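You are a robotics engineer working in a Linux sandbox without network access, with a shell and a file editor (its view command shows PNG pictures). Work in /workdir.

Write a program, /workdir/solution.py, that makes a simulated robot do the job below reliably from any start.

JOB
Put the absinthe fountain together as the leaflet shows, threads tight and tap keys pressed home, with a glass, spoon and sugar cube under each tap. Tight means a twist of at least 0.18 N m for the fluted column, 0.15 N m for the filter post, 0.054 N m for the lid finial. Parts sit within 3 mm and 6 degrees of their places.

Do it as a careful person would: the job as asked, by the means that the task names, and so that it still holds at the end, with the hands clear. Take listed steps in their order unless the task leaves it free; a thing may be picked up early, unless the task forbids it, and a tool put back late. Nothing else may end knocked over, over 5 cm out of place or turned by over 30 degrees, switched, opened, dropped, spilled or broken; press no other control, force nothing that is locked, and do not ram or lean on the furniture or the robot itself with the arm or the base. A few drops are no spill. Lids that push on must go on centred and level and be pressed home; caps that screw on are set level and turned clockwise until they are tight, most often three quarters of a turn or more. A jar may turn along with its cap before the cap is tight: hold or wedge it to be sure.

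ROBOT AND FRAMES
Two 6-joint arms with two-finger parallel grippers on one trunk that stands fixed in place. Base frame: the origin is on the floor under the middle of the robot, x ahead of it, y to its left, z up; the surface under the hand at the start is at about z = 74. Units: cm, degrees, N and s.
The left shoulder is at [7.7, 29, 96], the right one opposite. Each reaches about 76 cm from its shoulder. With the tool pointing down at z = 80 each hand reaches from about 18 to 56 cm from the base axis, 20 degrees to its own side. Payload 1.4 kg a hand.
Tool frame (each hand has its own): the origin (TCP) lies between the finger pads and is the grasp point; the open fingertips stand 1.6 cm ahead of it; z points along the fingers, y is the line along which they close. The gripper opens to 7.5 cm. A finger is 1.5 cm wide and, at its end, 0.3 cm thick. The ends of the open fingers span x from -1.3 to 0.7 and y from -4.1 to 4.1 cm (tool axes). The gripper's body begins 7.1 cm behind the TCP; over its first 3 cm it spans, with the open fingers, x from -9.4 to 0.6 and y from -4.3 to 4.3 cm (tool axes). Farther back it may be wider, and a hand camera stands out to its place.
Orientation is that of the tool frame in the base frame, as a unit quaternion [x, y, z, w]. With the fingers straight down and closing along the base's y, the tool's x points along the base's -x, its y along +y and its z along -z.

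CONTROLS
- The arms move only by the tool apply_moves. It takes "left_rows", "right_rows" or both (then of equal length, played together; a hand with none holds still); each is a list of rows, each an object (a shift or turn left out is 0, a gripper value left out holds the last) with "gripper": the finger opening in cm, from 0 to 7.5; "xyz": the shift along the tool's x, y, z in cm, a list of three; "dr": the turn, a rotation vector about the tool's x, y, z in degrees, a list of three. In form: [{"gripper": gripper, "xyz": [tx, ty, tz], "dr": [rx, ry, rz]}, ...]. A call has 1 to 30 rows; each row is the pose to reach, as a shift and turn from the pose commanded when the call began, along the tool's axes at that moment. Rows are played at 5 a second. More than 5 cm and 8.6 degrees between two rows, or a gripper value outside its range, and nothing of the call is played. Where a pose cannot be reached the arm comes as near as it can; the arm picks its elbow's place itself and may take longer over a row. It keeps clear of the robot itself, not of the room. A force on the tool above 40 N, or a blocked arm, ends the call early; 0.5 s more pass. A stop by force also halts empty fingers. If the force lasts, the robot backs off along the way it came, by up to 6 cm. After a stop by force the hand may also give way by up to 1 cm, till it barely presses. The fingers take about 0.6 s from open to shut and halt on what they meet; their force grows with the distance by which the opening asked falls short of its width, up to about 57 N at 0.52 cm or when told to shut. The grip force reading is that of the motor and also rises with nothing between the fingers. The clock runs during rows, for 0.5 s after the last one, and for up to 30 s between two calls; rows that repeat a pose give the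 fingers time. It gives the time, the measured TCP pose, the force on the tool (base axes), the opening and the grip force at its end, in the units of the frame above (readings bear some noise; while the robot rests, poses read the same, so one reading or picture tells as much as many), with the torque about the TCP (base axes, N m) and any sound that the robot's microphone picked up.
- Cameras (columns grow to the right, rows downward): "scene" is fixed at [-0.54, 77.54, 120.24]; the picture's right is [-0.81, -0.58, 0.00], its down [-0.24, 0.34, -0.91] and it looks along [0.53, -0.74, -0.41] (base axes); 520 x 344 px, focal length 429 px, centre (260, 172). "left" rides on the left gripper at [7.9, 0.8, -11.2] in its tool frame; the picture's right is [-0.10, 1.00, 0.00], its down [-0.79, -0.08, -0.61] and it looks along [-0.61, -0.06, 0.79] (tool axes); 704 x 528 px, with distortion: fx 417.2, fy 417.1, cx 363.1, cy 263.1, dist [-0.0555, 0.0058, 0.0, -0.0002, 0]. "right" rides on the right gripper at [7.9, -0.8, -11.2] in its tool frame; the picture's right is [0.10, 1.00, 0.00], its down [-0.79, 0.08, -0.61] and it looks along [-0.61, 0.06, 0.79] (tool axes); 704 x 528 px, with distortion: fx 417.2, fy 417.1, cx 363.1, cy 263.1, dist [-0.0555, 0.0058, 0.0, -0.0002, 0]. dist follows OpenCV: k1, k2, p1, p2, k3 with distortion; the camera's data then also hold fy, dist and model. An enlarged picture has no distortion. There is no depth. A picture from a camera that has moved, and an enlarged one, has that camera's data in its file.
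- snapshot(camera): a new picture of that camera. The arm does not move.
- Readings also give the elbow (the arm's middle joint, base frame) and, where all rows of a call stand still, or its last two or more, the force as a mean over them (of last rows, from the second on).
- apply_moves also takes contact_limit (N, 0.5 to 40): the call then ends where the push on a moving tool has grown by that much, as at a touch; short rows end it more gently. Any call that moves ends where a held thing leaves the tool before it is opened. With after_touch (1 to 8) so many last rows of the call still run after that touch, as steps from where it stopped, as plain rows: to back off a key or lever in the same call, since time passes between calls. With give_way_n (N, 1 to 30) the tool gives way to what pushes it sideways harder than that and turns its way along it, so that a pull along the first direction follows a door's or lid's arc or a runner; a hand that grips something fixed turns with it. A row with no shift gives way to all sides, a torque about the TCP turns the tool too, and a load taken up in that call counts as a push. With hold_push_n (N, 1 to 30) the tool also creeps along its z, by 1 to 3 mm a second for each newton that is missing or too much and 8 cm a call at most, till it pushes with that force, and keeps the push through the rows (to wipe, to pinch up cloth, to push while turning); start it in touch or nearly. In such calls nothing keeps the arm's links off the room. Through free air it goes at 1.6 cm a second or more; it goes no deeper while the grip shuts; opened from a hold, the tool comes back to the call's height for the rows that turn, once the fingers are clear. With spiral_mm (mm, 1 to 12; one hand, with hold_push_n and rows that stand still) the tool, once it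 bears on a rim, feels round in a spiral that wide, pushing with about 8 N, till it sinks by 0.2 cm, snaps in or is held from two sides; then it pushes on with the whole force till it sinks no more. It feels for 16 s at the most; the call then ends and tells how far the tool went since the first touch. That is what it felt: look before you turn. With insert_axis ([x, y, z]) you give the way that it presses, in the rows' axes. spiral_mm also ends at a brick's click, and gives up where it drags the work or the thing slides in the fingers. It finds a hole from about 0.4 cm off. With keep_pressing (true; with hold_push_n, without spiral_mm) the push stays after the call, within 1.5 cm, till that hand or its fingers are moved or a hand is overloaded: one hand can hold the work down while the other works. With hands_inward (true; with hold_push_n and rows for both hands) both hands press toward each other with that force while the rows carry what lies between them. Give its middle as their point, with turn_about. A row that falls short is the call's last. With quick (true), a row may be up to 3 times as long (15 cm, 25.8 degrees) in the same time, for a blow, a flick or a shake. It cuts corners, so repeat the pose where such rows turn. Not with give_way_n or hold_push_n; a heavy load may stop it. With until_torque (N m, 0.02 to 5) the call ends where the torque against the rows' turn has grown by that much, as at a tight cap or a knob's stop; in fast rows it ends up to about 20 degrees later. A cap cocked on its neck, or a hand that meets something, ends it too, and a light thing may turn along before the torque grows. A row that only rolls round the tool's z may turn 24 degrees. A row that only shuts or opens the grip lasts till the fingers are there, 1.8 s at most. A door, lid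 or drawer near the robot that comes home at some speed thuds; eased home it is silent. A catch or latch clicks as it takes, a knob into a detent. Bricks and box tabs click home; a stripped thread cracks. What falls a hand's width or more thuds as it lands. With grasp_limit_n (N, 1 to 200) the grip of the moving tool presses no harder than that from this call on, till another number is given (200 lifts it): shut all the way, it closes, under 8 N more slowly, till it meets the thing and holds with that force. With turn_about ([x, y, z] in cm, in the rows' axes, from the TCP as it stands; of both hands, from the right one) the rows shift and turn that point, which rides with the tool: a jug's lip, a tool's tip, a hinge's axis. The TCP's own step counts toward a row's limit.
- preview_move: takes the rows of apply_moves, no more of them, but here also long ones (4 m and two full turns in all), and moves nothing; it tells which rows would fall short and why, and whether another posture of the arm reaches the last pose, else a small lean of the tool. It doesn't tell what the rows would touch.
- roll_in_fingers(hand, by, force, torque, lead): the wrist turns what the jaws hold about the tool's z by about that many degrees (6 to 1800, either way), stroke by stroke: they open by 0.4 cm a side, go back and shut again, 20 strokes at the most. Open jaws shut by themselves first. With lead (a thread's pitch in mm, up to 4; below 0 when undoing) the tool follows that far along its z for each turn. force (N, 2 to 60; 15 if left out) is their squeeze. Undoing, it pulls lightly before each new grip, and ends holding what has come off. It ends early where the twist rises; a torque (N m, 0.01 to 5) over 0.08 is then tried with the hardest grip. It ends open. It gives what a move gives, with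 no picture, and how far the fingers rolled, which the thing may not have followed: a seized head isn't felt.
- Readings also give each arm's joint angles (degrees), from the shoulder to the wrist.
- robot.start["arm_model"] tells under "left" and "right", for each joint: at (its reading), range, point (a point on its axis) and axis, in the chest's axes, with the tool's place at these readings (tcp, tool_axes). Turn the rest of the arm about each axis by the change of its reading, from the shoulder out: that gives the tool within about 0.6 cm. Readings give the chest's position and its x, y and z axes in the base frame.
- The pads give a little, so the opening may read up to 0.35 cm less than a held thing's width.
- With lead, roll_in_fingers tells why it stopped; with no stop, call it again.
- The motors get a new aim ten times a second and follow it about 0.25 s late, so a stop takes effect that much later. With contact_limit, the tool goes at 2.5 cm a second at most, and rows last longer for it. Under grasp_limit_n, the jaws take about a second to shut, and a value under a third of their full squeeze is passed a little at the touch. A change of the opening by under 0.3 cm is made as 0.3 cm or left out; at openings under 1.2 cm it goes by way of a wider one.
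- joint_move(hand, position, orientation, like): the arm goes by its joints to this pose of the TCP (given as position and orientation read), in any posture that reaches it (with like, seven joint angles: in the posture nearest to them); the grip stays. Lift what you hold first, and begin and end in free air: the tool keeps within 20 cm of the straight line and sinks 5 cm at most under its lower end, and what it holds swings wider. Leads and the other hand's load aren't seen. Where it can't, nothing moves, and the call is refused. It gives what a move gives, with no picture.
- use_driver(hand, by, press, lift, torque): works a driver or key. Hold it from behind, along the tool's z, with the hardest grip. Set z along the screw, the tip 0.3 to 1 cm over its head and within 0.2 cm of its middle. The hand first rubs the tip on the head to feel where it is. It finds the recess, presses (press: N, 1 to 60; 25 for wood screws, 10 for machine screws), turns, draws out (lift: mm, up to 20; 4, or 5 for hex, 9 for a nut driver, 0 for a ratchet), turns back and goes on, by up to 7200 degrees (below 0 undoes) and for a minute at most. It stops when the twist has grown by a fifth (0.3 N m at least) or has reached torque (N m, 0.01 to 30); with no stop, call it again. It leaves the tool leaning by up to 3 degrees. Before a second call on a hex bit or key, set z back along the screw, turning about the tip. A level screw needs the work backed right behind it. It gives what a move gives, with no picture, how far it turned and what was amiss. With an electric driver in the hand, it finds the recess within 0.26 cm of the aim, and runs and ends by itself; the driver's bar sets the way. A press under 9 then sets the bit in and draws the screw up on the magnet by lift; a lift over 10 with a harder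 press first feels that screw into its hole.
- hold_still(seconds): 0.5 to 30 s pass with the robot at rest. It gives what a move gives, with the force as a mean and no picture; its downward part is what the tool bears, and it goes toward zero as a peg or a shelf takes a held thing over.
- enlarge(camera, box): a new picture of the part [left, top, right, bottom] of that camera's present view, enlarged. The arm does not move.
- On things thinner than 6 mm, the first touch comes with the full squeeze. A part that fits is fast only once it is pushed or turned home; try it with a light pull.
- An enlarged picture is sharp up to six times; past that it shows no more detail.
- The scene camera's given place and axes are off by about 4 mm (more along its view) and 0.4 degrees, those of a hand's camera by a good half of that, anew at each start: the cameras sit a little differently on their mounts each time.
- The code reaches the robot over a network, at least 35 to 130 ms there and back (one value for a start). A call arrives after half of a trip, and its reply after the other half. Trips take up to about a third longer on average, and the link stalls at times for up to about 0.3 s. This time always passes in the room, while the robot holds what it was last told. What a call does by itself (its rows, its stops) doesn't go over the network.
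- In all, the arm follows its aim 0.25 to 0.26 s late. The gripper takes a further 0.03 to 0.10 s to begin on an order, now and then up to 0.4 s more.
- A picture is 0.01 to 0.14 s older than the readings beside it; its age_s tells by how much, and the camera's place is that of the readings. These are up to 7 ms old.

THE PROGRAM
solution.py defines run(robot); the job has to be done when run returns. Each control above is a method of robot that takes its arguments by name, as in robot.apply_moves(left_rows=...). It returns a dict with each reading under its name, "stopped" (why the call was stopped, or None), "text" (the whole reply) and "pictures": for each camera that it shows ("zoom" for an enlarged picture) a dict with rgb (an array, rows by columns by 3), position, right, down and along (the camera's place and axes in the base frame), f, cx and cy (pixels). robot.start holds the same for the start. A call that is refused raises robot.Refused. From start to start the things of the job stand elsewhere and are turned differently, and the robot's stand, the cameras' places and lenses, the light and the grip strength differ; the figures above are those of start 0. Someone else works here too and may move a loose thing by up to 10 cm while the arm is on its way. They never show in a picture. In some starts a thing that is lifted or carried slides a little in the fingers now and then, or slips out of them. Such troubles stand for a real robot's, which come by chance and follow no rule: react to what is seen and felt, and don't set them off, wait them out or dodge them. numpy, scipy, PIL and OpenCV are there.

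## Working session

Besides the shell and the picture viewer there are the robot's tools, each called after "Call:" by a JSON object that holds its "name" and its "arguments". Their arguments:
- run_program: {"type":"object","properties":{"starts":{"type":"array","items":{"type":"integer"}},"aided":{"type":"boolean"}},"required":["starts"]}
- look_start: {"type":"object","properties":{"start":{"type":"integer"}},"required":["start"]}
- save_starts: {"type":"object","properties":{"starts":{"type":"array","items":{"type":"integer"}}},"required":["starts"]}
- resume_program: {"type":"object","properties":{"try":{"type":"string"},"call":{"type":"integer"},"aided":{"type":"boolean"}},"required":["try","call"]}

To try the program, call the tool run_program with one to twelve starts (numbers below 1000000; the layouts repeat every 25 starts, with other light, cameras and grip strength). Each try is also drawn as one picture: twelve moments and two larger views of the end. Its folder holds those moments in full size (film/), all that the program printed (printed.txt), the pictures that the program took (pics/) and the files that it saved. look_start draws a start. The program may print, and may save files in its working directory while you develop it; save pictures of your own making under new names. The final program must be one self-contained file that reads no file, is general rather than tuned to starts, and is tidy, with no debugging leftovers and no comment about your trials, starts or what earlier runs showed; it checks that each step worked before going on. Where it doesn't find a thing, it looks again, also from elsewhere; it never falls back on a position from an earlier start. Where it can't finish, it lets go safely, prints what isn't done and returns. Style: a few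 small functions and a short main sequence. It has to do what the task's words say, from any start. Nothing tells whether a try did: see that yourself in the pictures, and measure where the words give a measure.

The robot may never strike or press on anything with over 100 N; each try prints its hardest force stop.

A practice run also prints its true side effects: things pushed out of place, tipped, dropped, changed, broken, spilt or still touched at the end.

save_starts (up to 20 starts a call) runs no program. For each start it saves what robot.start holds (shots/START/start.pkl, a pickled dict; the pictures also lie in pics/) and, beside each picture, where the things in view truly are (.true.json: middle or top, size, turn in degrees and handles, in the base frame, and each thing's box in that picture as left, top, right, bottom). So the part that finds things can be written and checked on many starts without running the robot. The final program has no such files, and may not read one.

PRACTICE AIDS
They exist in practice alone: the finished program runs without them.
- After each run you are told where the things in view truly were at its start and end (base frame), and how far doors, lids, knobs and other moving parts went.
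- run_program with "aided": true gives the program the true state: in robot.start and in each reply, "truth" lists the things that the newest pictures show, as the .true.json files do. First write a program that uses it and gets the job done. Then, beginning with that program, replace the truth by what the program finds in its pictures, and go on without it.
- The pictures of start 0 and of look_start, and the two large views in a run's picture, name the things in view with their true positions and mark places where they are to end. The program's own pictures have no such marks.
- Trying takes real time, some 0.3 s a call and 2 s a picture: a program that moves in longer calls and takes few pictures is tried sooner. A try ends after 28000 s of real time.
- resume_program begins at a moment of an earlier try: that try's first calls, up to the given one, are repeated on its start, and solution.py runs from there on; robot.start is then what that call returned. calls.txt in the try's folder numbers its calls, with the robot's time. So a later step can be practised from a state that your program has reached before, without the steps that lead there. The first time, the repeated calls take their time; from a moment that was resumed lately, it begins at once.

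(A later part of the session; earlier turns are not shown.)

```bash
cd /workdir; wc -l src/*.py
```

```text
   123 src/a_head.py
   216 src/b_shapes.py
   104 src/c_arm.py
   133 src/d_filter.py
   125 src/e_vision.py
   287 src/f_motion.py
   165 src/g_world.py
   322 src/h_find.py
   244 src/k_plan.py
   265 src/m_hands.py
   151 src/r_job.py
  2135 total
```

```bash
cd /workdir; cat src/a_head.py src/b_shapes.py src/c_arm.py
```

```text
"""Puts the absinthe fountain together.

Every part has a small solid model. The models' edges are fitted to the camera pictures, and one
Kalman filter holds the places of the parts together with the errors of the arms and cameras.
Lengths are in cm, angles in degrees, forces in N; poses are 4 x 4 matrices.
"""
import collections
import contextlib
import itertools

import cv2
import numpy as np
from scipy.spatial import ConvexHull, cKDTree
from scipy.spatial.transform import Rotation

cv2.setNumThreads(1)
RNG = np.random.default_rng(0)
TABLE = 74.0
UP = np.array([0.0, 0.0, 1.0])


class Failed(Exception):
    """A step did not work out."""


class Lost(Failed):
    """A thing is not where it was believed to be."""

    def __init__(self, thing, message):
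        super().__init__(message)
        self.thing = thing


class Blocked(Failed):
    """There is no way to do a step; nothing has moved."""


class Resisted(Failed):
    """A turn met the twist that it was to stop at."""


# ---------------------------------------------------------------- poses

def norm(v):
    return float(np.linalg.norm(v))


def unit(v):
    return v / np.maximum(np.linalg.norm(v, axis=-1, keepdims=True), 1e-9)


def pose(p=(0, 0, 0), turn=(0, 0, 0)):
    """The pose at p, turned by a rotation vector."""
    T = np.eye(4)
    T[:3, :3] = cv2.Rodrigues(np.radians(np.asarray(turn, float)))[0]
    T[:3, 3] = p
    return T


def spin(angle):
    return pose(turn=(0, 0, angle))


def rise(height):
    return pose((0, 0, height))


def inv(T):
    out = np.eye(4)
    out[:3, :3] = T[:3, :3].T
    out[:3, 3] = -T[:3, :3].T @ T[:3, 3]
    return out


def apply(T, points):
    return np.asarray(points, float) @ T[:3, :3].T + T[:3, 3]


def moved(T, p):
    """T with its origin at p."""
    out = T.copy()
    out[:3, 3] = p
    return out


def turn_of(T):
    return Rotation.from_matrix(T[:3, :3]).as_rotvec(degrees=True)


def twist(x):
    """The pose for a small turn x[:3] and shift x[3:]."""
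    return pose(x[3:], x[:3])


def untwist(T):
    return np.r_[turn_of(T), T[:3, 3]]


def adjoint(T):
    """Carries a twist from T's own axes to its parent's."""
    R, (x, y, z) = T[:3, :3], T[:3, 3]
    A = np.zeros((6, 6))
    A[:3, :3] = A[3:, 3:] = R
    A[3:, :3] = np.radians([[0, -z, y], [z, 0, -x], [-y, x, 0]]) @ R
    return A


def heading(v):
    return np.degrees(np.arctan2(v[1], v[0]))


def wrap(angle, period=360):
    return (angle + period / 2) % period - period / 2


def lean(T):
    """How far T's z is from upright."""
    return np.degrees(np.arccos(np.clip(T[2, 2], -1, 1)))


def aimed(p, yaw, pitch, roll=0):
    """The tool at p, heading along yaw and pointing pitch below the horizon."""
    return pose(p, (0, 0, yaw)) @ pose(turn=(0, 90 + pitch, 0)) @ spin(roll)


# ---------------------------------------------------------------- solid models

def along(a, b, step):
    """Points spread over the line from a to b."""
    n = max(1, int(round(norm(np.subtract(b, a)) / step)))
    return np.asarray(a, float) + np.outer((np.arange(n) + 0.5) / n, np.subtract(b, a))


def circle(r, z=0.0, x=0.0, y=0.0, n=40):
    a = np.linspace(0, 2 * np.pi, n + 1)
    return np.c_[x + r * np.cos(a), y + r * np.sin(a), np.full(n + 1, z)]


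class Lathe:
    """A turned solid. Its outline (r, z) runs from the bottom outward, up and back in."""

    def __init__(self, outline, at=None, step=0.2):
        self.at, self.step = np.eye(4) if at is None else at, step
        self.outline = rz = np.array(outline, float)
        run = np.diff(rz, axis=0)
        self.normals = unit(np.c_[run[:, 1], -run[:, 0]])
        faces = np.r_[self.normals[:1], self.normals, self.normals[-1:]]
        rings = []
        for (r, z), a, b in zip(rz, faces, faces[1:]):
            if r > 0.1:
                out = circle(1, n=int(np.clip(6.3 * r / step, 14, 80)))[:-1]
                rings.append(np.c_[out * r + z * UP, np.cross(UP, out), out * a[0] + a[1] * UP,
                                   out * b[0] + b[1] * UP, np.full(len(out), a @ b < 0.8)])
        self.creases = np.concatenate(rings)
        sides = [(along(a, b, step), n, unit(b - a)) for a, b, n in zip(rz, rz[1:], self.normals) if abs(n[0]) > 0.3]
        self.sides = np.concatenate([np.c_[p, np.tile(np.r_[n, t], (len(p), 1))] for p, n, t in sides])

    def limbs(self, eye):
        """Where the round sides turn away from the eye: points, directions, normals."""
        r, z, nr, nz, tr, tz = self.sides.T
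        c = (nr * r - nz * (eye[2] - z)) / (nr * (norm(eye[:2]) + 1e-6))
        out = []
        for sign in (1, -1):
            a = np.arctan2(eye[1], eye[0]) + sign * np.arccos(np.clip(c, -1, 1))
            x, y = np.cos(a), np.sin(a)
            out.append(np.c_[r * x, r * y, z, tr * x, tr * y, tz, nr * x, nr * y, nz][abs(c) < 1])
        return np.concatenate(out)

    def hides(self, points, eye):
        d = eye - points
        (r0, z0), (r1, z1) = self.outline[:-1].T, self.outline[1:].T
        px, py, pz, dx, dy, dz = np.c_[points, d].T[:, :, None]
        dz1 = np.where(abs(z1 - z0) < 1e-4, 1e-4, z1 - z0)
        u0, du = (pz - z0) / dz1, dz / dz1
        ra, rb = r0 + (r1 - r0) * u0, (r1 - r0) * du
        a, b, c = dx * dx + dy * dy - rb * rb, px * dx + py * dy - ra * rb, px * px + py * py - ra * ra
        root = b * b - a * c
        t = (-b + np.sqrt(abs(root)) * np.array([1, -1])[:, None, None]) / (a + 1e-12)
        return ((root > 0) & (t > 0) & (t < 1) & (abs(u0 + t * du - 0.5) <= 0.5)).any((0, 2))

    def surface(self, step):
        rz = np.concatenate([along(a, b, step) for a, b in zip(self.outline, self.outline[1:])] + [self.outline])
        return np.concatenate([circle(r, z, n=int(6.3 * r / step) + 4) for r, z in rz])


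class Hull:
    """A convex solid round some corners. Without `sharp`, only its outline shows."""

    def __init__(self, corners, step=0.2, sharp=True):
        self.at, self.hull = np.eye(4), ConvexHull(np.array(corners, float))
        self.planes = np.unique(self.hull.equations.round(6), axis=0)
        creases = []
        for i, face in enumerate(self.hull.simplices):
            for k, j in enumerate(self.hull.neighbors[i]):
                n, m = self.hull.equations[[i, j], :3]
                if j > i and n @ m < 0.9999:
                    a, b = self.hull.points[np.delete(face, k)]
                    p = along(a, b, step)
                    creases.append(np.c_[p, np.tile(np.r_[unit(b - a), n, m, sharp and n @ m < 0.6], (len(p), 1))])
        self.creases = np.concatenate(creases)

    def limbs(self, eye):
        return np.zeros((0, 9))

    def gap(self, points):
        """About how far the points lie outside."""
        return (points @ self.planes[:, :3].T + self.planes[:, 3]).max(-1)

    def hides(self, points, eye):
        here, there = (x @ self.planes[:, :3].T + self.planes[:, 3] for x in (points, eye))
        t = here / (here - there + 1e-12)
        enter, leave = np.where(here > there, t, 0).max(1), np.where(here < there, t, 1).min(1)
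        return (np.maximum(enter, 0) < np.minimum(leave, 1))

    def surface(self, step):
        out = []
        for a, b, c in self.hull.points[self.hull.simplices]:
            n = int(max(norm(a - b), norm(a - c), norm(b - c)) / step) + 1
            u, v = np.mgrid[:n + 1, :n + 1].reshape(2, -1) / n
            out.append((a + np.outer(u, b - a) + np.outer(v, c - a))[u + v < 1.001])
        return np.concatenate(out)


class Mark:
    """A line drawn on a face that looks along normal."""

    def __init__(self, line, normal=UP, step=0.2):
        self.at, line = np.eye(4), np.array(line, float)
        runs = [(along(a, b, step), unit(b - a)) for a, b in zip(line, line[1:])]
        self.creases = np.concatenate([np.c_[p, np.tile(np.r_[t, normal, normal, 1], (len(p), 1))] for p, t in runs])

    def limbs(self, eye):
        return np.zeros((0, 9))

    def hides(self, points, eye):
        return np.zeros(len(points), bool)

    def surface(self, step):
        return self.creases[:, :3]


def box(x, y, z, step=0.2, sharp=True):
    return Hull(list(itertools.product(x, y, z)), step, sharp)


def thinned(points, step):
    return points[np.unique((points / step).round(), axis=0, return_index=True)[1]]


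class Shape:
    """Several solids that make up one thing. Pieces in `bulk` take up room but show no edges."""

    def __init__(self, *pieces, bulk=(), clear=False, step=0.5):
        self.pieces, self.solids, self.clear = pieces, pieces + tuple(bulk), clear
        self.round = len(self.solids) == 1 and isinstance(self.solids[0], Lathe)
        self.cloud = thinned(np.concatenate([apply(s.at, s.surface(step)) for s in self.solids]), step * 0.8)
        self.middle = (self.cloud.min(0) + self.cloud.max(0)) / 2
        self.radius = np.linalg.norm(self.cloud - self.middle, axis=1).max()

    def hides(self, points, eye):
        """Which points it hides from the eye (both in its own axes)."""
        hidden = np.zeros(len(points), bool)
        rays = unit(points - eye)
        near = np.linalg.norm(np.cross(self.middle - eye, rays), axis=1) < self.radius + 0.3
        if near.any() and not self.clear:
            for s in self.solids:
                hidden[near] |= s.hides(apply(inv(s.at), points[near]), apply(inv(s.at), eye))
        return hidden

    def edges(self, eye):
        """The edge points that the eye sees, and the edges' directions there."""
        out = []
        for s in self.pieces:
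            local, c = apply(inv(s.at), eye), s.creases
            a, b = (((local - c[:, :3]) * c[:, k:k + 3]).sum(1) > 0 for k in (6, 9))
            keep = (a != b) | ((c[:, 12] > 0) & (a | self.clear))
            e = np.r_[np.c_[c[:, :6], unit(c[:, 6:9] + c[:, 9:12])][keep], s.limbs(local)]
            out.append(np.c_[apply(s.at, e[:, :3]), e[:, 3:6] @ s.at[:3, :3].T, e[:, 6:] @ s.at[:3, :3].T])
        e = np.concatenate(out)
        e = e[~self.hides(e[:, :3] + 0.04 * e[:, 6:], eye)]
        return e[:, :3], e[:, 3:6]


def spoon_shape():
    half = [(-4.6, 0), (-3.15, 1.12), (-0.4, 1.65), (0.4, 1.65), (3.15, 1.12), (4.2, 0.45), (9.5, 0.67), (10.15, 0.2)]
    rim = [(x, y, 0.2) for x, y in half] + [(x, -y, 0.2) for x, y in half[::-1]]
    slots = [Mark([(s * x + d, -w, 0.2), (s * x + d, w, 0.2)], step=0.4)
             for x, w in ((0.5, 1.0), (1.5, 0.9), (2.4, 0.6)) for s in (1, -1) for d in (0.1, -0.1)]
    blade = Hull([(x, s * y, z) for x, y in half[:6] for s in (1, -1) for z in (0, 0.15)])
    return Shape(Mark(rim), *slots, bulk=[blade, box((4.2, 10), (-0.45, 0.45), (0, 0.15))])


def crosspiece_shape():
    tap = [(0, 0.1), (0.25, 0.1), (0.3, 1.0), (0.87, 1.3), (0.87, 3), (0.43, 3), (0.43, 1.6), (0, 1.6)]
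    hub = [(0.46, 0), (1.7, 0), (1.7, 2.88), (1.58, 3), (0.46, 3), (0.46, 0)]
    arms = [Lathe([(0.35, 1.8), (0.35, 9.1)], pose((0, 0, 2.2), (0, 90 * s, 0)), 0.35) for s in (1, -1)]
    return Shape(Lathe(hub), Lathe(tap, pose((10, 0, 0))), Lathe(tap, pose((-10, 0, 0))), *arms)


def key_shape():
    paddle = [np.multiply(signs, (1.15, 0.3, 0.75) - 0.13 * inward) + 2.25 * UP
              for signs in itertools.product((1, -1), repeat=3) for inward in 1 - np.eye(3)]
    return Shape(Lathe([(0, 0), (0.27, 0), (0.4, 0.22), (0.4, 1.2), (0.7, 1.2), (0.7, 1.5), (0, 1.5)], step=0.12),
                 Hull(paddle, 0.12, sharp=False), step=0.4)


SHAPES = {
    "plinth": Shape(box((-15, 15), (-5.5, 5.5), (0, 1.6), 0.5), Mark(circle(3, 1.6, 10), step=0.5),
                    Mark(circle(3, 1.6, -10), step=0.5), Lathe([(0.39, 1.6), (0.39, 4.9), (0.3, 5), (0, 5)]), step=0.8),
    "foot": Shape(Lathe([(0.46, 0), (2.9, 0), (2.9, 0.3), (2, 0.5), (1.3, 1.1), (1.3, 2.2), (0.46, 2.2), (0.46, 0)])),
    "column": Shape(Lathe([(0, 0), (1.4, 0), (1.4, 0.6), (1.15, 0.93), (1.15, 10.2), (1.4, 10.2), (1.4, 10.8), (0.39, 10.8),
                           (0.39, 17.45), (0.28, 17.6), (0, 17.6)], step=0.25)),
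    "knop": Shape(Lathe([(0.46, 0), (1.2, 0), (1.5, 0.17), (1.6, 0.45), (1.6, 1.1), (1.5, 1.38), (1.15, 1.56), (0.46, 1.6),
                         (0.46, 0)])),
    "crosspiece": crosspiece_shape(),
    "gasket": Shape(Lathe([(0.46, 0), (1.8, 0), (1.8, 0.5), (0.46, 0.5), (0.46, 0)])),
    "stand": Shape(Lathe([(0, 0), (1.5, 0), (1.5, 0.5), (0.8, 0.5), (0.8, 1.4), (0.35, 1.4), (0.35, 2.2), (0, 2.2)])),
    "bowl": Shape(Lathe([(2.4, 0), (3.5, 0.45), (4.25, 1.3), (4.95, 4), (4.9, 4.8), (4.5, 8.2), (4.5, 9), (4.2, 9), (4.2, 8.9)],
                        step=0.35), clear=True),
    "post": Shape(Lathe([(0.44, 1), (0.44, 0), (1.2, 0), (1.2, 0.4), (0.85, 0.6), (0.85, 5.9), (1.3, 6.1), (1.3, 7.59),
                         (1.19, 7.7), (0, 7.7)])),
    "lid": Shape(Lathe([(0, 0), (4.05, 0), (4.05, 0.6), (4.65, 0.6), (4.65, 0.75), (3.2, 1.55), (0.9, 2.2), (0.9, 3.4),
                        (0.3, 3.4), (0.3, 4.3), (0.2, 4.4), (0, 4.4)], step=0.25)),
    "finial": Shape(Lathe([(0.35, 1), (0.35, 0), (1, 0), (1.11, 0.1), (1.11, 1.1), (0.66, 1.36), (0.76, 1.6), (0.87, 1.92),
                           (0.79, 2.3), (0.55, 2.7), (0, 3.2)], step=0.12)),
    "key": key_shape(),
    "saucer": Shape(Lathe([(0, 0), (2.9, 0), (2.9, 1.4), (2.65, 1.4), (2.65, 0.3), (0, 0.3)], step=0.3)),
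    "glass": Shape(Lathe([(2.42, 0), (2.42, 0.15), (0.95, 0.5), (0.72, 0.65), (0.6, 0.9), (0.6, 1.9), (0.75, 2.2), (1.15, 2.62),
                          (1.55, 3.15), (1.64, 3.5), (1.56, 4.05), (1.36, 4.55), (1.37, 4.75), (2.4, 6.3), (3.06, 10.5),
                          (2.93, 10.5), (2.93, 10.4)], step=0.3), clear=True),
    "spoon": spoon_shape(),
    "sugar": Shape(box((-0.8, 0.8), (-0.8, 0.8), (0, 1.5), 0.12)),
    "rack": Shape(box((-9.5, 9.5), (-2.5, 2.5), (0, 1.8), 0.4), Mark(circle(0.46, 1.8, 3.5, n=14)),
                  Mark(circle(0.46, 1.8, 7.5, n=14)),
                  bulk=[Lathe([(0.35, 1.8), (0.35, 2.8), (0, 2.8)], pose((x, 0, 0))) for x in (-2.2, -7.3)], step=0.7),
    "rest": Shape(box((-4.75, 4.75), (-4.75, 4.75), (0, 0.6), 0.4),
                  *[box((x - 0.38, x + 0.38), (-4.75, 4.75), (0.6, 1.5), 0.4) for x in (-3.15, 3.15)], step=0.7),
    "leaflet": Shape(Hull([(x, y, z) for x, z in ((0, 0), (14.85, 25.7), (15.3, 25.5), (15.3, 0)) for y in (-21, 21)], 1), step=1.2),
}


# ---------------------------------------------------------------- the arms' geometry
# side is 1 for the left arm and -1 for the right; poses here are relative to the shoulder.

LIMITS = np.array([[-85, 85], [-86, 116], [24, 173], [-86, 86], [18, 162], [-116, 116]], float)
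HOME_ANGLES = np.array([0, 0, 90, 90, 90, 0], float)
JOINT_POINTS = np.array([[0, 0, 0], [2, 0, 0], [2, 0, 26.4], [26.5, 0, 32.4], [26.5, 0, 25], [26.5, 0, 20]])
HOME_TOOL = pose((22.1, 0, 8.37), (0, 180, 0))
LINK_WEIGHTS = [(1, (2, 0, 13), 12), (2, (14, 0, 31), 10), (3, (27, 0, 27), 4.5), (4, (26.5, 0, 22), 4), (5, (26, 0, 16), 7)]


def joint_axes(side):
    return np.array([[0, 0, -side], [0, 1, 0], [0, 1, 0], [0, 1, 0], [side, 0, 0], [0, 0, side]], float)


def links(side, q):
    """How each link lies, as a motion from the home posture."""
    T, out = np.eye(4), []
    for point, axis, angle in zip(JOINT_POINTS, joint_axes(side), q - HOME_ANGLES):
        step = pose(turn=axis * angle)
        step[:3, 3] = point - step[:3, :3] @ point
        T = T @ step
        out.append(T)
    return np.array(out)


def forward(side, q):
    return links(side, q)[-1] @ HOME_TOOL


def joint_lines(side, frames):
    """A point on each joint's axis, and that axis."""
    return (np.einsum("nij,nj->ni", frames[:, :3, :3], JOINT_POINTS) + frames[:, :3, 3],
            np.einsum("nij,nj->ni", frames[:, :3, :3], joint_axes(side)))


def levers(side, q, point=(0, 0, 0)):
    """How a point in tool axes moves per radian of each joint; also each joint's torque per force there."""
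    frames = links(side, q)
    points, axes = joint_lines(side, frames)
    return np.cross(axes, apply(frames[-1] @ HOME_TOOL, point) - points)


def gravity_torques(side, q):
    frames, torques = links(side, q), np.zeros(6)
    points, axes = joint_lines(side, frames)
    for link, centre, weight in LINK_WEIGHTS:
        torques[:link + 1] -= weight * np.cross(axes, apply(frames[link], centre) - points)[:link + 1, 2] / 100
    return torques


def inverse(side, T):
    """The joint angles for tool poses; not numbers beyond the arm's length."""
    x, y, z, p = np.moveaxis(T[..., :3, :], (-1, -2), (0, 1))
    wrist = p - 4.4 * x - 16.63 * z
    h = np.arctan2(wrist[1], wrist[0])
    c, s = np.cos(h), np.sin(h)
    dip = (np.arctan2(c * z[0] + s * z[1], z[2]) + 1) % (2 * np.pi) - 1
    u, v = np.hypot(*wrist[:2]) - 2 - 7.4 * np.sin(dip), wrist[2] - 7.4 * np.cos(dip)
    upper, fore = 26.4, np.hypot(24.5, 6)
    bend = (u * u + v * v - upper ** 2 - fore ** 2) / (2 * upper * fore)
    bend = np.arccos(np.where(abs(bend) < 1, bend, np.nan))
    q2 = np.arctan2(u, v) - np.arctan2(fore * np.sin(bend), upper + fore * np.cos(bend))
    q3 = bend + np.arctan2(6, 24.5)
    x0 = np.array([c * np.cos(dip), s * np.cos(dip), -np.sin(dip)])
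    q5 = np.pi / 2 + side * np.arcsin(np.clip(c * z[1] - s * z[0], -1, 1))
    return np.degrees(np.stack([-side * h, q2, q3, dip - q2 - q3, q5, side * np.arctan2((y * x0).sum(0), (x * x0).sum(0))], -1))


def finger_hulls(sign):
    """One finger in tool axes, with its pad at y = 0."""
    tip = [(0.75, 0, 1.6), (0.75, 0.15, 1.6), (-0.3, 0, 1.6), (-0.3, 0.15, 1.6)]
    waist = [(0.75, 0, -1.3), (0.75, 0.62, -1.3), (-2.9, 0, -1.3), (-2.7, 0.5, -1.3)]
    knee = [(0.75, 0.05, -3.5), (0.75, 1.6, -3.5), (-4.9, 0.05, -3.5), (-4.7, 1.3, -3.5)]
    root = [(0.8, 0.2, -7), (0.8, 2.35, -7), (0.8, 2.35, -5.3), (-9.3, 0.2, -5.4), (-9.3, 2.35, -5.6), (-9.3, 2.35, -7),
            (-9.3, 0.2, -7)]
    return [Hull(np.array(a + b) * (1, sign, 1), 2) for a, b in ((tip, waist), (waist, knee), (knee, root))]


def rod(a, b, r):
    """A six-sided bar from a to b."""
    a, b = np.array(a, float), np.array(b, float)
    u = unit(np.cross(b - a, (0.1, 1, 0.2)))
    ring = circle(r * 1.08, n=6)[:-1, :2] @ [u, unit(np.cross(b - a, u))]
    return Hull(np.r_[a + ring, b + ring], 5)


def balls(hull, step, radius):
    """Points over a hull's surface, each with the room that it needs."""
    points = thinned(hull.surface(step / 2), step)
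    return np.c_[np.r_[points, hull.hull.points], np.full(len(points) + len(hull.hull.points), radius)]


FINGERS = {s: Shape(bulk=finger_hulls(s), step=2) for s in (1, -1)}
PALM = Shape(bulk=[box((-9.4, 1), (-4.3, 4.3), (-10.5, -6.2), 5), rod((-4.4, 0, -10), (-4.4, 0, -20), 2.9)], step=2)
STALK = Shape(bulk=[rod((-1.5, 0, -12), (8, 0, -12), 0.7),
                    Hull([(8.7 + x, y, -11.9 + z) for x, z in ((1.7, 0), (0, 1.7), (-1.7, 0), (0, -1.7)) for y in (-2, 2)], 5)],
              step=2)
LINKS = {1: Shape(bulk=[rod((2, 0, -8), (2, 0, 28), 4.5)], step=4), 2: Shape(bulk=[rod((0, 0, 29), (28, 0, 32.4), 4)], step=4),
         3: Shape(bulk=[rod((26.5, 0, 34), (26.5, 0, 25), 3.6), rod((29, 0, 25), (36.3, 0, 25), 3.2)], step=3)}
FINGER_BALLS = np.concatenate([balls(h, *x) for h, x in zip(FINGERS[1].solids, ((0.45, 0), (0.7, 0.1), (1.4, 0.4)))])
PALM_BALLS = np.concatenate([balls(h, 1.6, 0.5) for h in PALM.solids + STALK.solids])
LINK_BALLS = {k: np.concatenate([balls(h, 2.2, 0.8) for h in LINKS[k].solids]) for k in (2, 3)}
```

```bash
cd /workdir; cat src/d_filter.py src/e_vision.py
```

```text
# ---------------------------------------------------------------- what the robot believes

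class Filter:
    """The joint uncertainty of all estimates. Each member owns some numbers and corrects itself."""

    def __init__(self):
        self.members, self.cov = [], np.zeros((0, 0))

    def add(self, member, spread):
        n = len(self.cov)
        member.slots = np.arange(n, n + len(spread))
        self.members.append(member)
        self.cov = np.pad(self.cov, (0, len(spread)))
        self.reset(member.slots, spread)

    def reset(self, slots, spread):
        """Forgets what was known of some numbers; spread holds deviations or a covariance."""
        self.cov[slots, :] = self.cov[:, slots] = 0
        self.cov[np.ix_(slots, slots)] = np.diag(np.square(spread)) if np.ndim(spread) == 1 else spread

    def loosen(self, slots, spread):
        self.cov[slots, slots] += np.square(spread)

    def relative(self, body, base):
        """body's pose in base's axes, and how its twist depends on the filter's numbers."""
        T, H = body.pose, np.zeros((6, len(self.cov)))
        for member, sign in ((body, 1), (base, -1)):
            while member is not None:
                H[:, member.slots] += sign * member.jacobian()
                member = member.parent
        return (T if base is None else inv(base.pose) @ T), adjoint(inv(T)) @ H

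    def update(self, H, weight, pull):
        """Takes in a measurement of H's twist, given as an information matrix and vector."""
        PH = self.cov @ H.T
        gain = PH @ np.linalg.inv(np.eye(len(H)) + weight @ H @ PH)
        self.cov -= gain @ weight @ PH.T
        self.cov = (self.cov + self.cov.T) / 2
        step = gain @ pull
        for member in self.members:
            member.correct(step[member.slots])


class Body:
    """A part or a camera, at a pose relative to what carries it."""

    def __init__(self, belief, kind, local, spread, parent=None):
        self.belief, self.kind, self.shape = belief, kind, SHAPES.get(kind)
        self.local, self.parent, self.steps, self.mishaps = local, parent, 0, 0
        belief.add(self, spread)

    @property
    def pose(self):
        return self.local if self.parent is None else self.parent.pose @ self.local

    @property
    def position(self):
        return self.pose[:3, 3]

    def jacobian(self):
        return adjoint(self.pose)

    def correct(self, step):
        self.local = self.local @ twist(step)

    def doubt(self, spread):
        """The covariance of its twist for turns round its middle and shifts, given in its parent's axes."""
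        A = adjoint(pose(self.shape.middle) @ moved(inv(self.local), 0))
        if self.shape.round:
            A[2] = 0
        return A @ np.diag(np.square(spread)) @ A.T

    def put(self, parent, local, spread):
        """From now on it rides on parent, about there."""
        self.parent, self.local = parent, local
        self.belief.reset(self.slots, self.doubt(spread))

    def loosen(self, spread):
        self.belief.cov[np.ix_(self.slots, self.slots)] += self.doubt(spread)

    def hand_over(self, parent):
        """From now on it rides on parent, where it is believed to be."""
        self.local, H = self.belief.relative(self, parent)
        self.parent, F = parent, np.eye(len(self.belief.cov))
        F[self.slots] = H
        self.belief.cov = F @ self.belief.cov @ F.T


class Joints:
    """An arm's true posture, and so its tool's pose: the readings plus fixed offsets, sag and play."""

    OFFSETS = np.array([0.6, 0.5, 0.5, 3.5, 3.5, 3.5])
    PLAY = np.array([0.06, 0.04, 0.04, 0.07, 0.1, 0.1])
    SAG = np.array([0, 0.045, 0.035, 0.28, 0.6, 0.5])
    BACKLASH = np.array([0.1, 0, 0, 0, 0, 0])

    def __init__(self, belief, side, shoulder):
        self.belief, self.side, self.parent = belief, side, shoulder
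        self.offsets, self.play, self.lag, self.read = np.zeros(6), np.zeros(6), np.zeros(6), HOME_ANGLES
        belief.add(self, np.r_[self.OFFSETS, self.PLAY])

    def sense(self, read, torques=0):
        """Takes new readings. The play of a joint is forgotten as far as it has moved."""
        kept, slots = np.exp(-abs(read - self.read) / 4), self.slots[6:]
        self.belief.cov[slots, :] *= kept[:, None]
        self.belief.cov[:, slots] *= kept
        self.belief.loosen(slots, self.PLAY * np.sqrt(1 - kept ** 2))
        self.lag = np.clip(self.lag + self.read - read, -self.BACKLASH, self.BACKLASH)
        self.read, self.play, self.torques = read, self.play * kept, torques
        self.sag = self.sag_at(read)
        self.correct(np.zeros(12))

    def sag_at(self, q):
        return self.SAG * (gravity_torques(self.side, q) + self.torques)

    def correct(self, step):
        self.offsets, self.play = self.offsets + step[:6], self.play + step[6:]
        self.angles = self.read + self.offsets + self.sag + self.play + self.lag
        self.frames = links(self.side, self.angles)

    def reading_for(self, q):
        """What the joints will read when they truly stand at q."""
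        return q - self.offsets - self.sag_at(q) - self.play * np.exp(-abs(q - self.angles) / 4) - self.lag

    @property
    def pose(self):
        return self.parent.pose @ self.frames[-1] @ HOME_TOOL

    def jacobian(self):
        points, axes = joint_lines(self.side, self.frames)
        return adjoint(self.parent.pose) @ np.tile(np.r_[axes.T, np.radians(np.cross(points, axes)).T], 2)


# ---------------------------------------------------------------- fitting models to pictures

class Picture:
    """A picture with its lens; camera is the body that took it."""

    def __init__(self, data, camera):
        self.rgb, self.camera, self.f = data["rgb"], camera, data["f"]
        self.centre, self.warp = np.array([data["cx"], data["cy"]]) - 0.5, data.get("dist", (0, 0))[:2]
        self.size, self.slopes = np.array(self.rgb.shape[1::-1]), None

    def project(self, points):
        """Pixels of points given in the camera's axes."""
        xy = points[..., :2] / np.maximum(points[..., 2:], 0.01)
        r2 = np.minimum((xy * xy).sum(-1, keepdims=True), 2)
        return xy * (1 + self.warp[0] * r2 + self.warp[1] * r2 * r2) * self.f + self.centre

    def rays(self, pixels):
        seen = xy = (np.asarray(pixels, float) - self.centre) / self.f
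        for _ in range(5):
            r2 = (xy * xy).sum(-1, keepdims=True)
            xy = seen / (1 + self.warp[0] * r2 + self.warp[1] * r2 * r2)
        return np.concatenate([xy, np.ones_like(xy[..., :1])], -1)

    def inside(self, pixels, margin=3):
        return ((pixels > margin) & (pixels < self.size - 1 - margin)).all(-1)

    def find_slopes(self, image=None, blur=0.9):
        image = np.log(self.rgb + np.float32(25)) if image is None else image
        image = cv2.GaussianBlur(image, (0, 0), blur)
        self.slopes = [cv2.Sobel(image, cv2.CV_32F, *d) for d in ((1, 0), (0, 1))]
        self.grain = 0.02 + 2 * np.median(np.hypot(*[s[::4, ::4] for s in self.slopes]))

    def edge_strength(self, pixels, normals, offsets):
        """For each pixel and offset along its normal: how clear an edge runs across, from 0 to 1."""
        if self.slopes is None:
            self.find_slopes()
        across, lengthwise = 0, 0
        nx, ny = normals.astype(np.float32).T[:, :, None, None]
        for shift in (-1.5, 0, 1.5):
            at = ((pixels + shift * normals[:, ::-1] * (1, -1))[:, None] + normals[:, None] * offsets[:, None])
            gx, gy = (np.atleast_3d(cv2.remap(s, at.astype(np.float32), None, cv2.INTER_LINEAR)) for s in self.slopes)
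            across, lengthwise = across + gx * nx + gy * ny, lengthwise + gy * nx - gx * ny
        across, lengthwise = (np.sqrt((x * x).mean(-1)) / 3 for x in (across, lengthwise))
        return np.maximum(across - lengthwise, 0) / (across + self.grain), across


def visible_edges(picture, shape, T, blockers):
    """The shape's edges at T (camera axes): pixels, normals, and how a twist moves them across."""
    points, runs = shape.edges(inv(T)[:3, 3])
    seen = apply(T, points)
    keep = picture.inside(picture.project(seen)) & (seen[:, 2] > 3)
    for other, there in blockers:
        back = inv(there)
        keep[keep] = ~other.hides(apply(back, seen[keep]), back[:3, 3])
    points, runs, seen = points[keep], runs[keep], seen[keep]
    pixels = picture.project(seen)
    slopes = np.stack([picture.project(seen + 0.01 * axis) - pixels for axis in T[:3, :3].T], -1) / 0.01
    normals = unit(np.einsum("nij,nj->ni", slopes, runs))[:, ::-1] * (1, -1)
    shifts = np.einsum("ni,nij->nj", normals, slopes)
    return pixels, normals, np.c_[np.radians(np.cross(points, shifts)), shifts]


def best_twist(table, offsets, J, start, cov):
    """Searches the likely twists for the one that lays most model edges on picture edges."""
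    values, vectors = np.linalg.eigh(cov)
    root = vectors * np.sqrt(np.maximum(values, 1e-12))
    rows, pitch = np.arange(len(J)), offsets[1] - offsets[0]
    best = np.linalg.solve(root, start)[None]
    reach = np.sqrt(((J @ root) ** 2).sum(1).mean())
    for width, count in ((1.2, 700), (0.45, 300), (0.2, 200), (0.08, 150)):
        soft = cv2.GaussianBlur(table, (0, 1), max(0.6, 0.15 * width * reach / pitch))
        tries = np.r_[best, best[RNG.integers(len(best), size=count)] + width * RNG.normal(size=(count, 6))]
        columns = np.clip(((tries @ root.T - start) @ J.T - offsets[0]) / pitch + 0.5, 0, len(offsets) - 1)
        gain = (soft[rows, columns.astype(int)].mean(1) - soft.mean()) * np.exp(-0.02 * (tries ** 2).sum(1))
        best = tries[np.argsort(-gain)[:4]]
    return root @ best[0]


class Fit:
    """Fits a shape that is expected at T (camera axes), with covariance cov of its twist."""

    def __init__(self, picture, shape, T, cov, blockers=(), rounds=3):
        self.pose, self.twist, self.score, self.count = T, np.zeros(6), 0.0, 0
        depth = max(apply(T, shape.middle)[2], 5)
        tight = max(0.6, 0.018 * picture.f / depth)
        prior = np.linalg.inv(cov + 1e-8 * np.eye(6))
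        for step in range(rounds):
            pixels, normals, J = visible_edges(picture, shape, self.pose, blockers)
            self.count = len(J)
            if self.count < 12:
                self.count = self.score = 0
                return
            doubt = np.sqrt(((J @ cov) * J).sum(1).mean())
            reach = 5 * tight + min(110, 3.5 * doubt * (1, 0.15, 0)[min(step, 2)])
            offsets = np.linspace(-reach, reach, 2 * int(min(reach / 0.7, 45)) + 1)
            table, raw = picture.edge_strength(pixels, normals, offsets)
            start = self.twist
            if step < 2 and doubt > tight * (1, 6)[step]:
                self.twist = best_twist(table, offsets, J, start, cov if step == 0 else cov * 0.03 + np.outer(start, start))
            self.settle(table, raw, offsets, J, start, prior, tight)
            self.pose = T @ twist(self.twist)
        floor = np.diag(np.square([0.25, 0.25, 0.25, 0, 0, 0]))
        sight = unit(inv(self.pose)[:3, 3] - shape.middle)
        floor[3:, 3:] = (0.012 + 0.15 * depth / picture.f) ** 2 * np.eye(3) + (0.008 * depth) ** 2 * np.outer(sight, sight)
        floor = adjoint(pose(shape.middle)) @ floor @ adjoint(pose(shape.middle)).T
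        damping = np.linalg.inv(np.eye(6) + self.weight @ floor)
        self.weight, self.pull = damping @ self.weight, damping @ self.pull

    def settle(self, table, raw, offsets, J, start, prior, tight):
        """Draws the model's edges to the nearest clear ridges of the table."""
        left, mid, right = raw[:, :-2], raw[:, 1:-1], raw[:, 2:]
        pitch = offsets[1] - offsets[0]
        ridges = offsets[1:-1] + pitch * np.clip((left - right) / (2 * (left + right - 2 * mid) - 1e-9), -0.5, 0.5)
        clear = table[:, 1:-1] ** 2 * ((mid > left) & (mid >= right))
        for width in max(tight, pitch * 0.6) * np.array([2.5, 1.8, 1.3, 1, 1, 1]):
            share = clear * np.exp(-0.5 * ((ridges - (J @ (self.twist - start))[:, None]) / width) ** 2)
            total = share.sum(1)
            goal = (share * ridges).sum(1) / (total + 1e-9) + J @ start
            trust = total / (total + 0.12)
            weighted = J.T * trust * min(1, 40 / len(J)) / tight ** 2
            self.weight, self.pull = weighted @ J, weighted @ goal
            self.twist = np.linalg.solve(self.weight + prior, self.pull)
        self.score = float(trust.mean())
```

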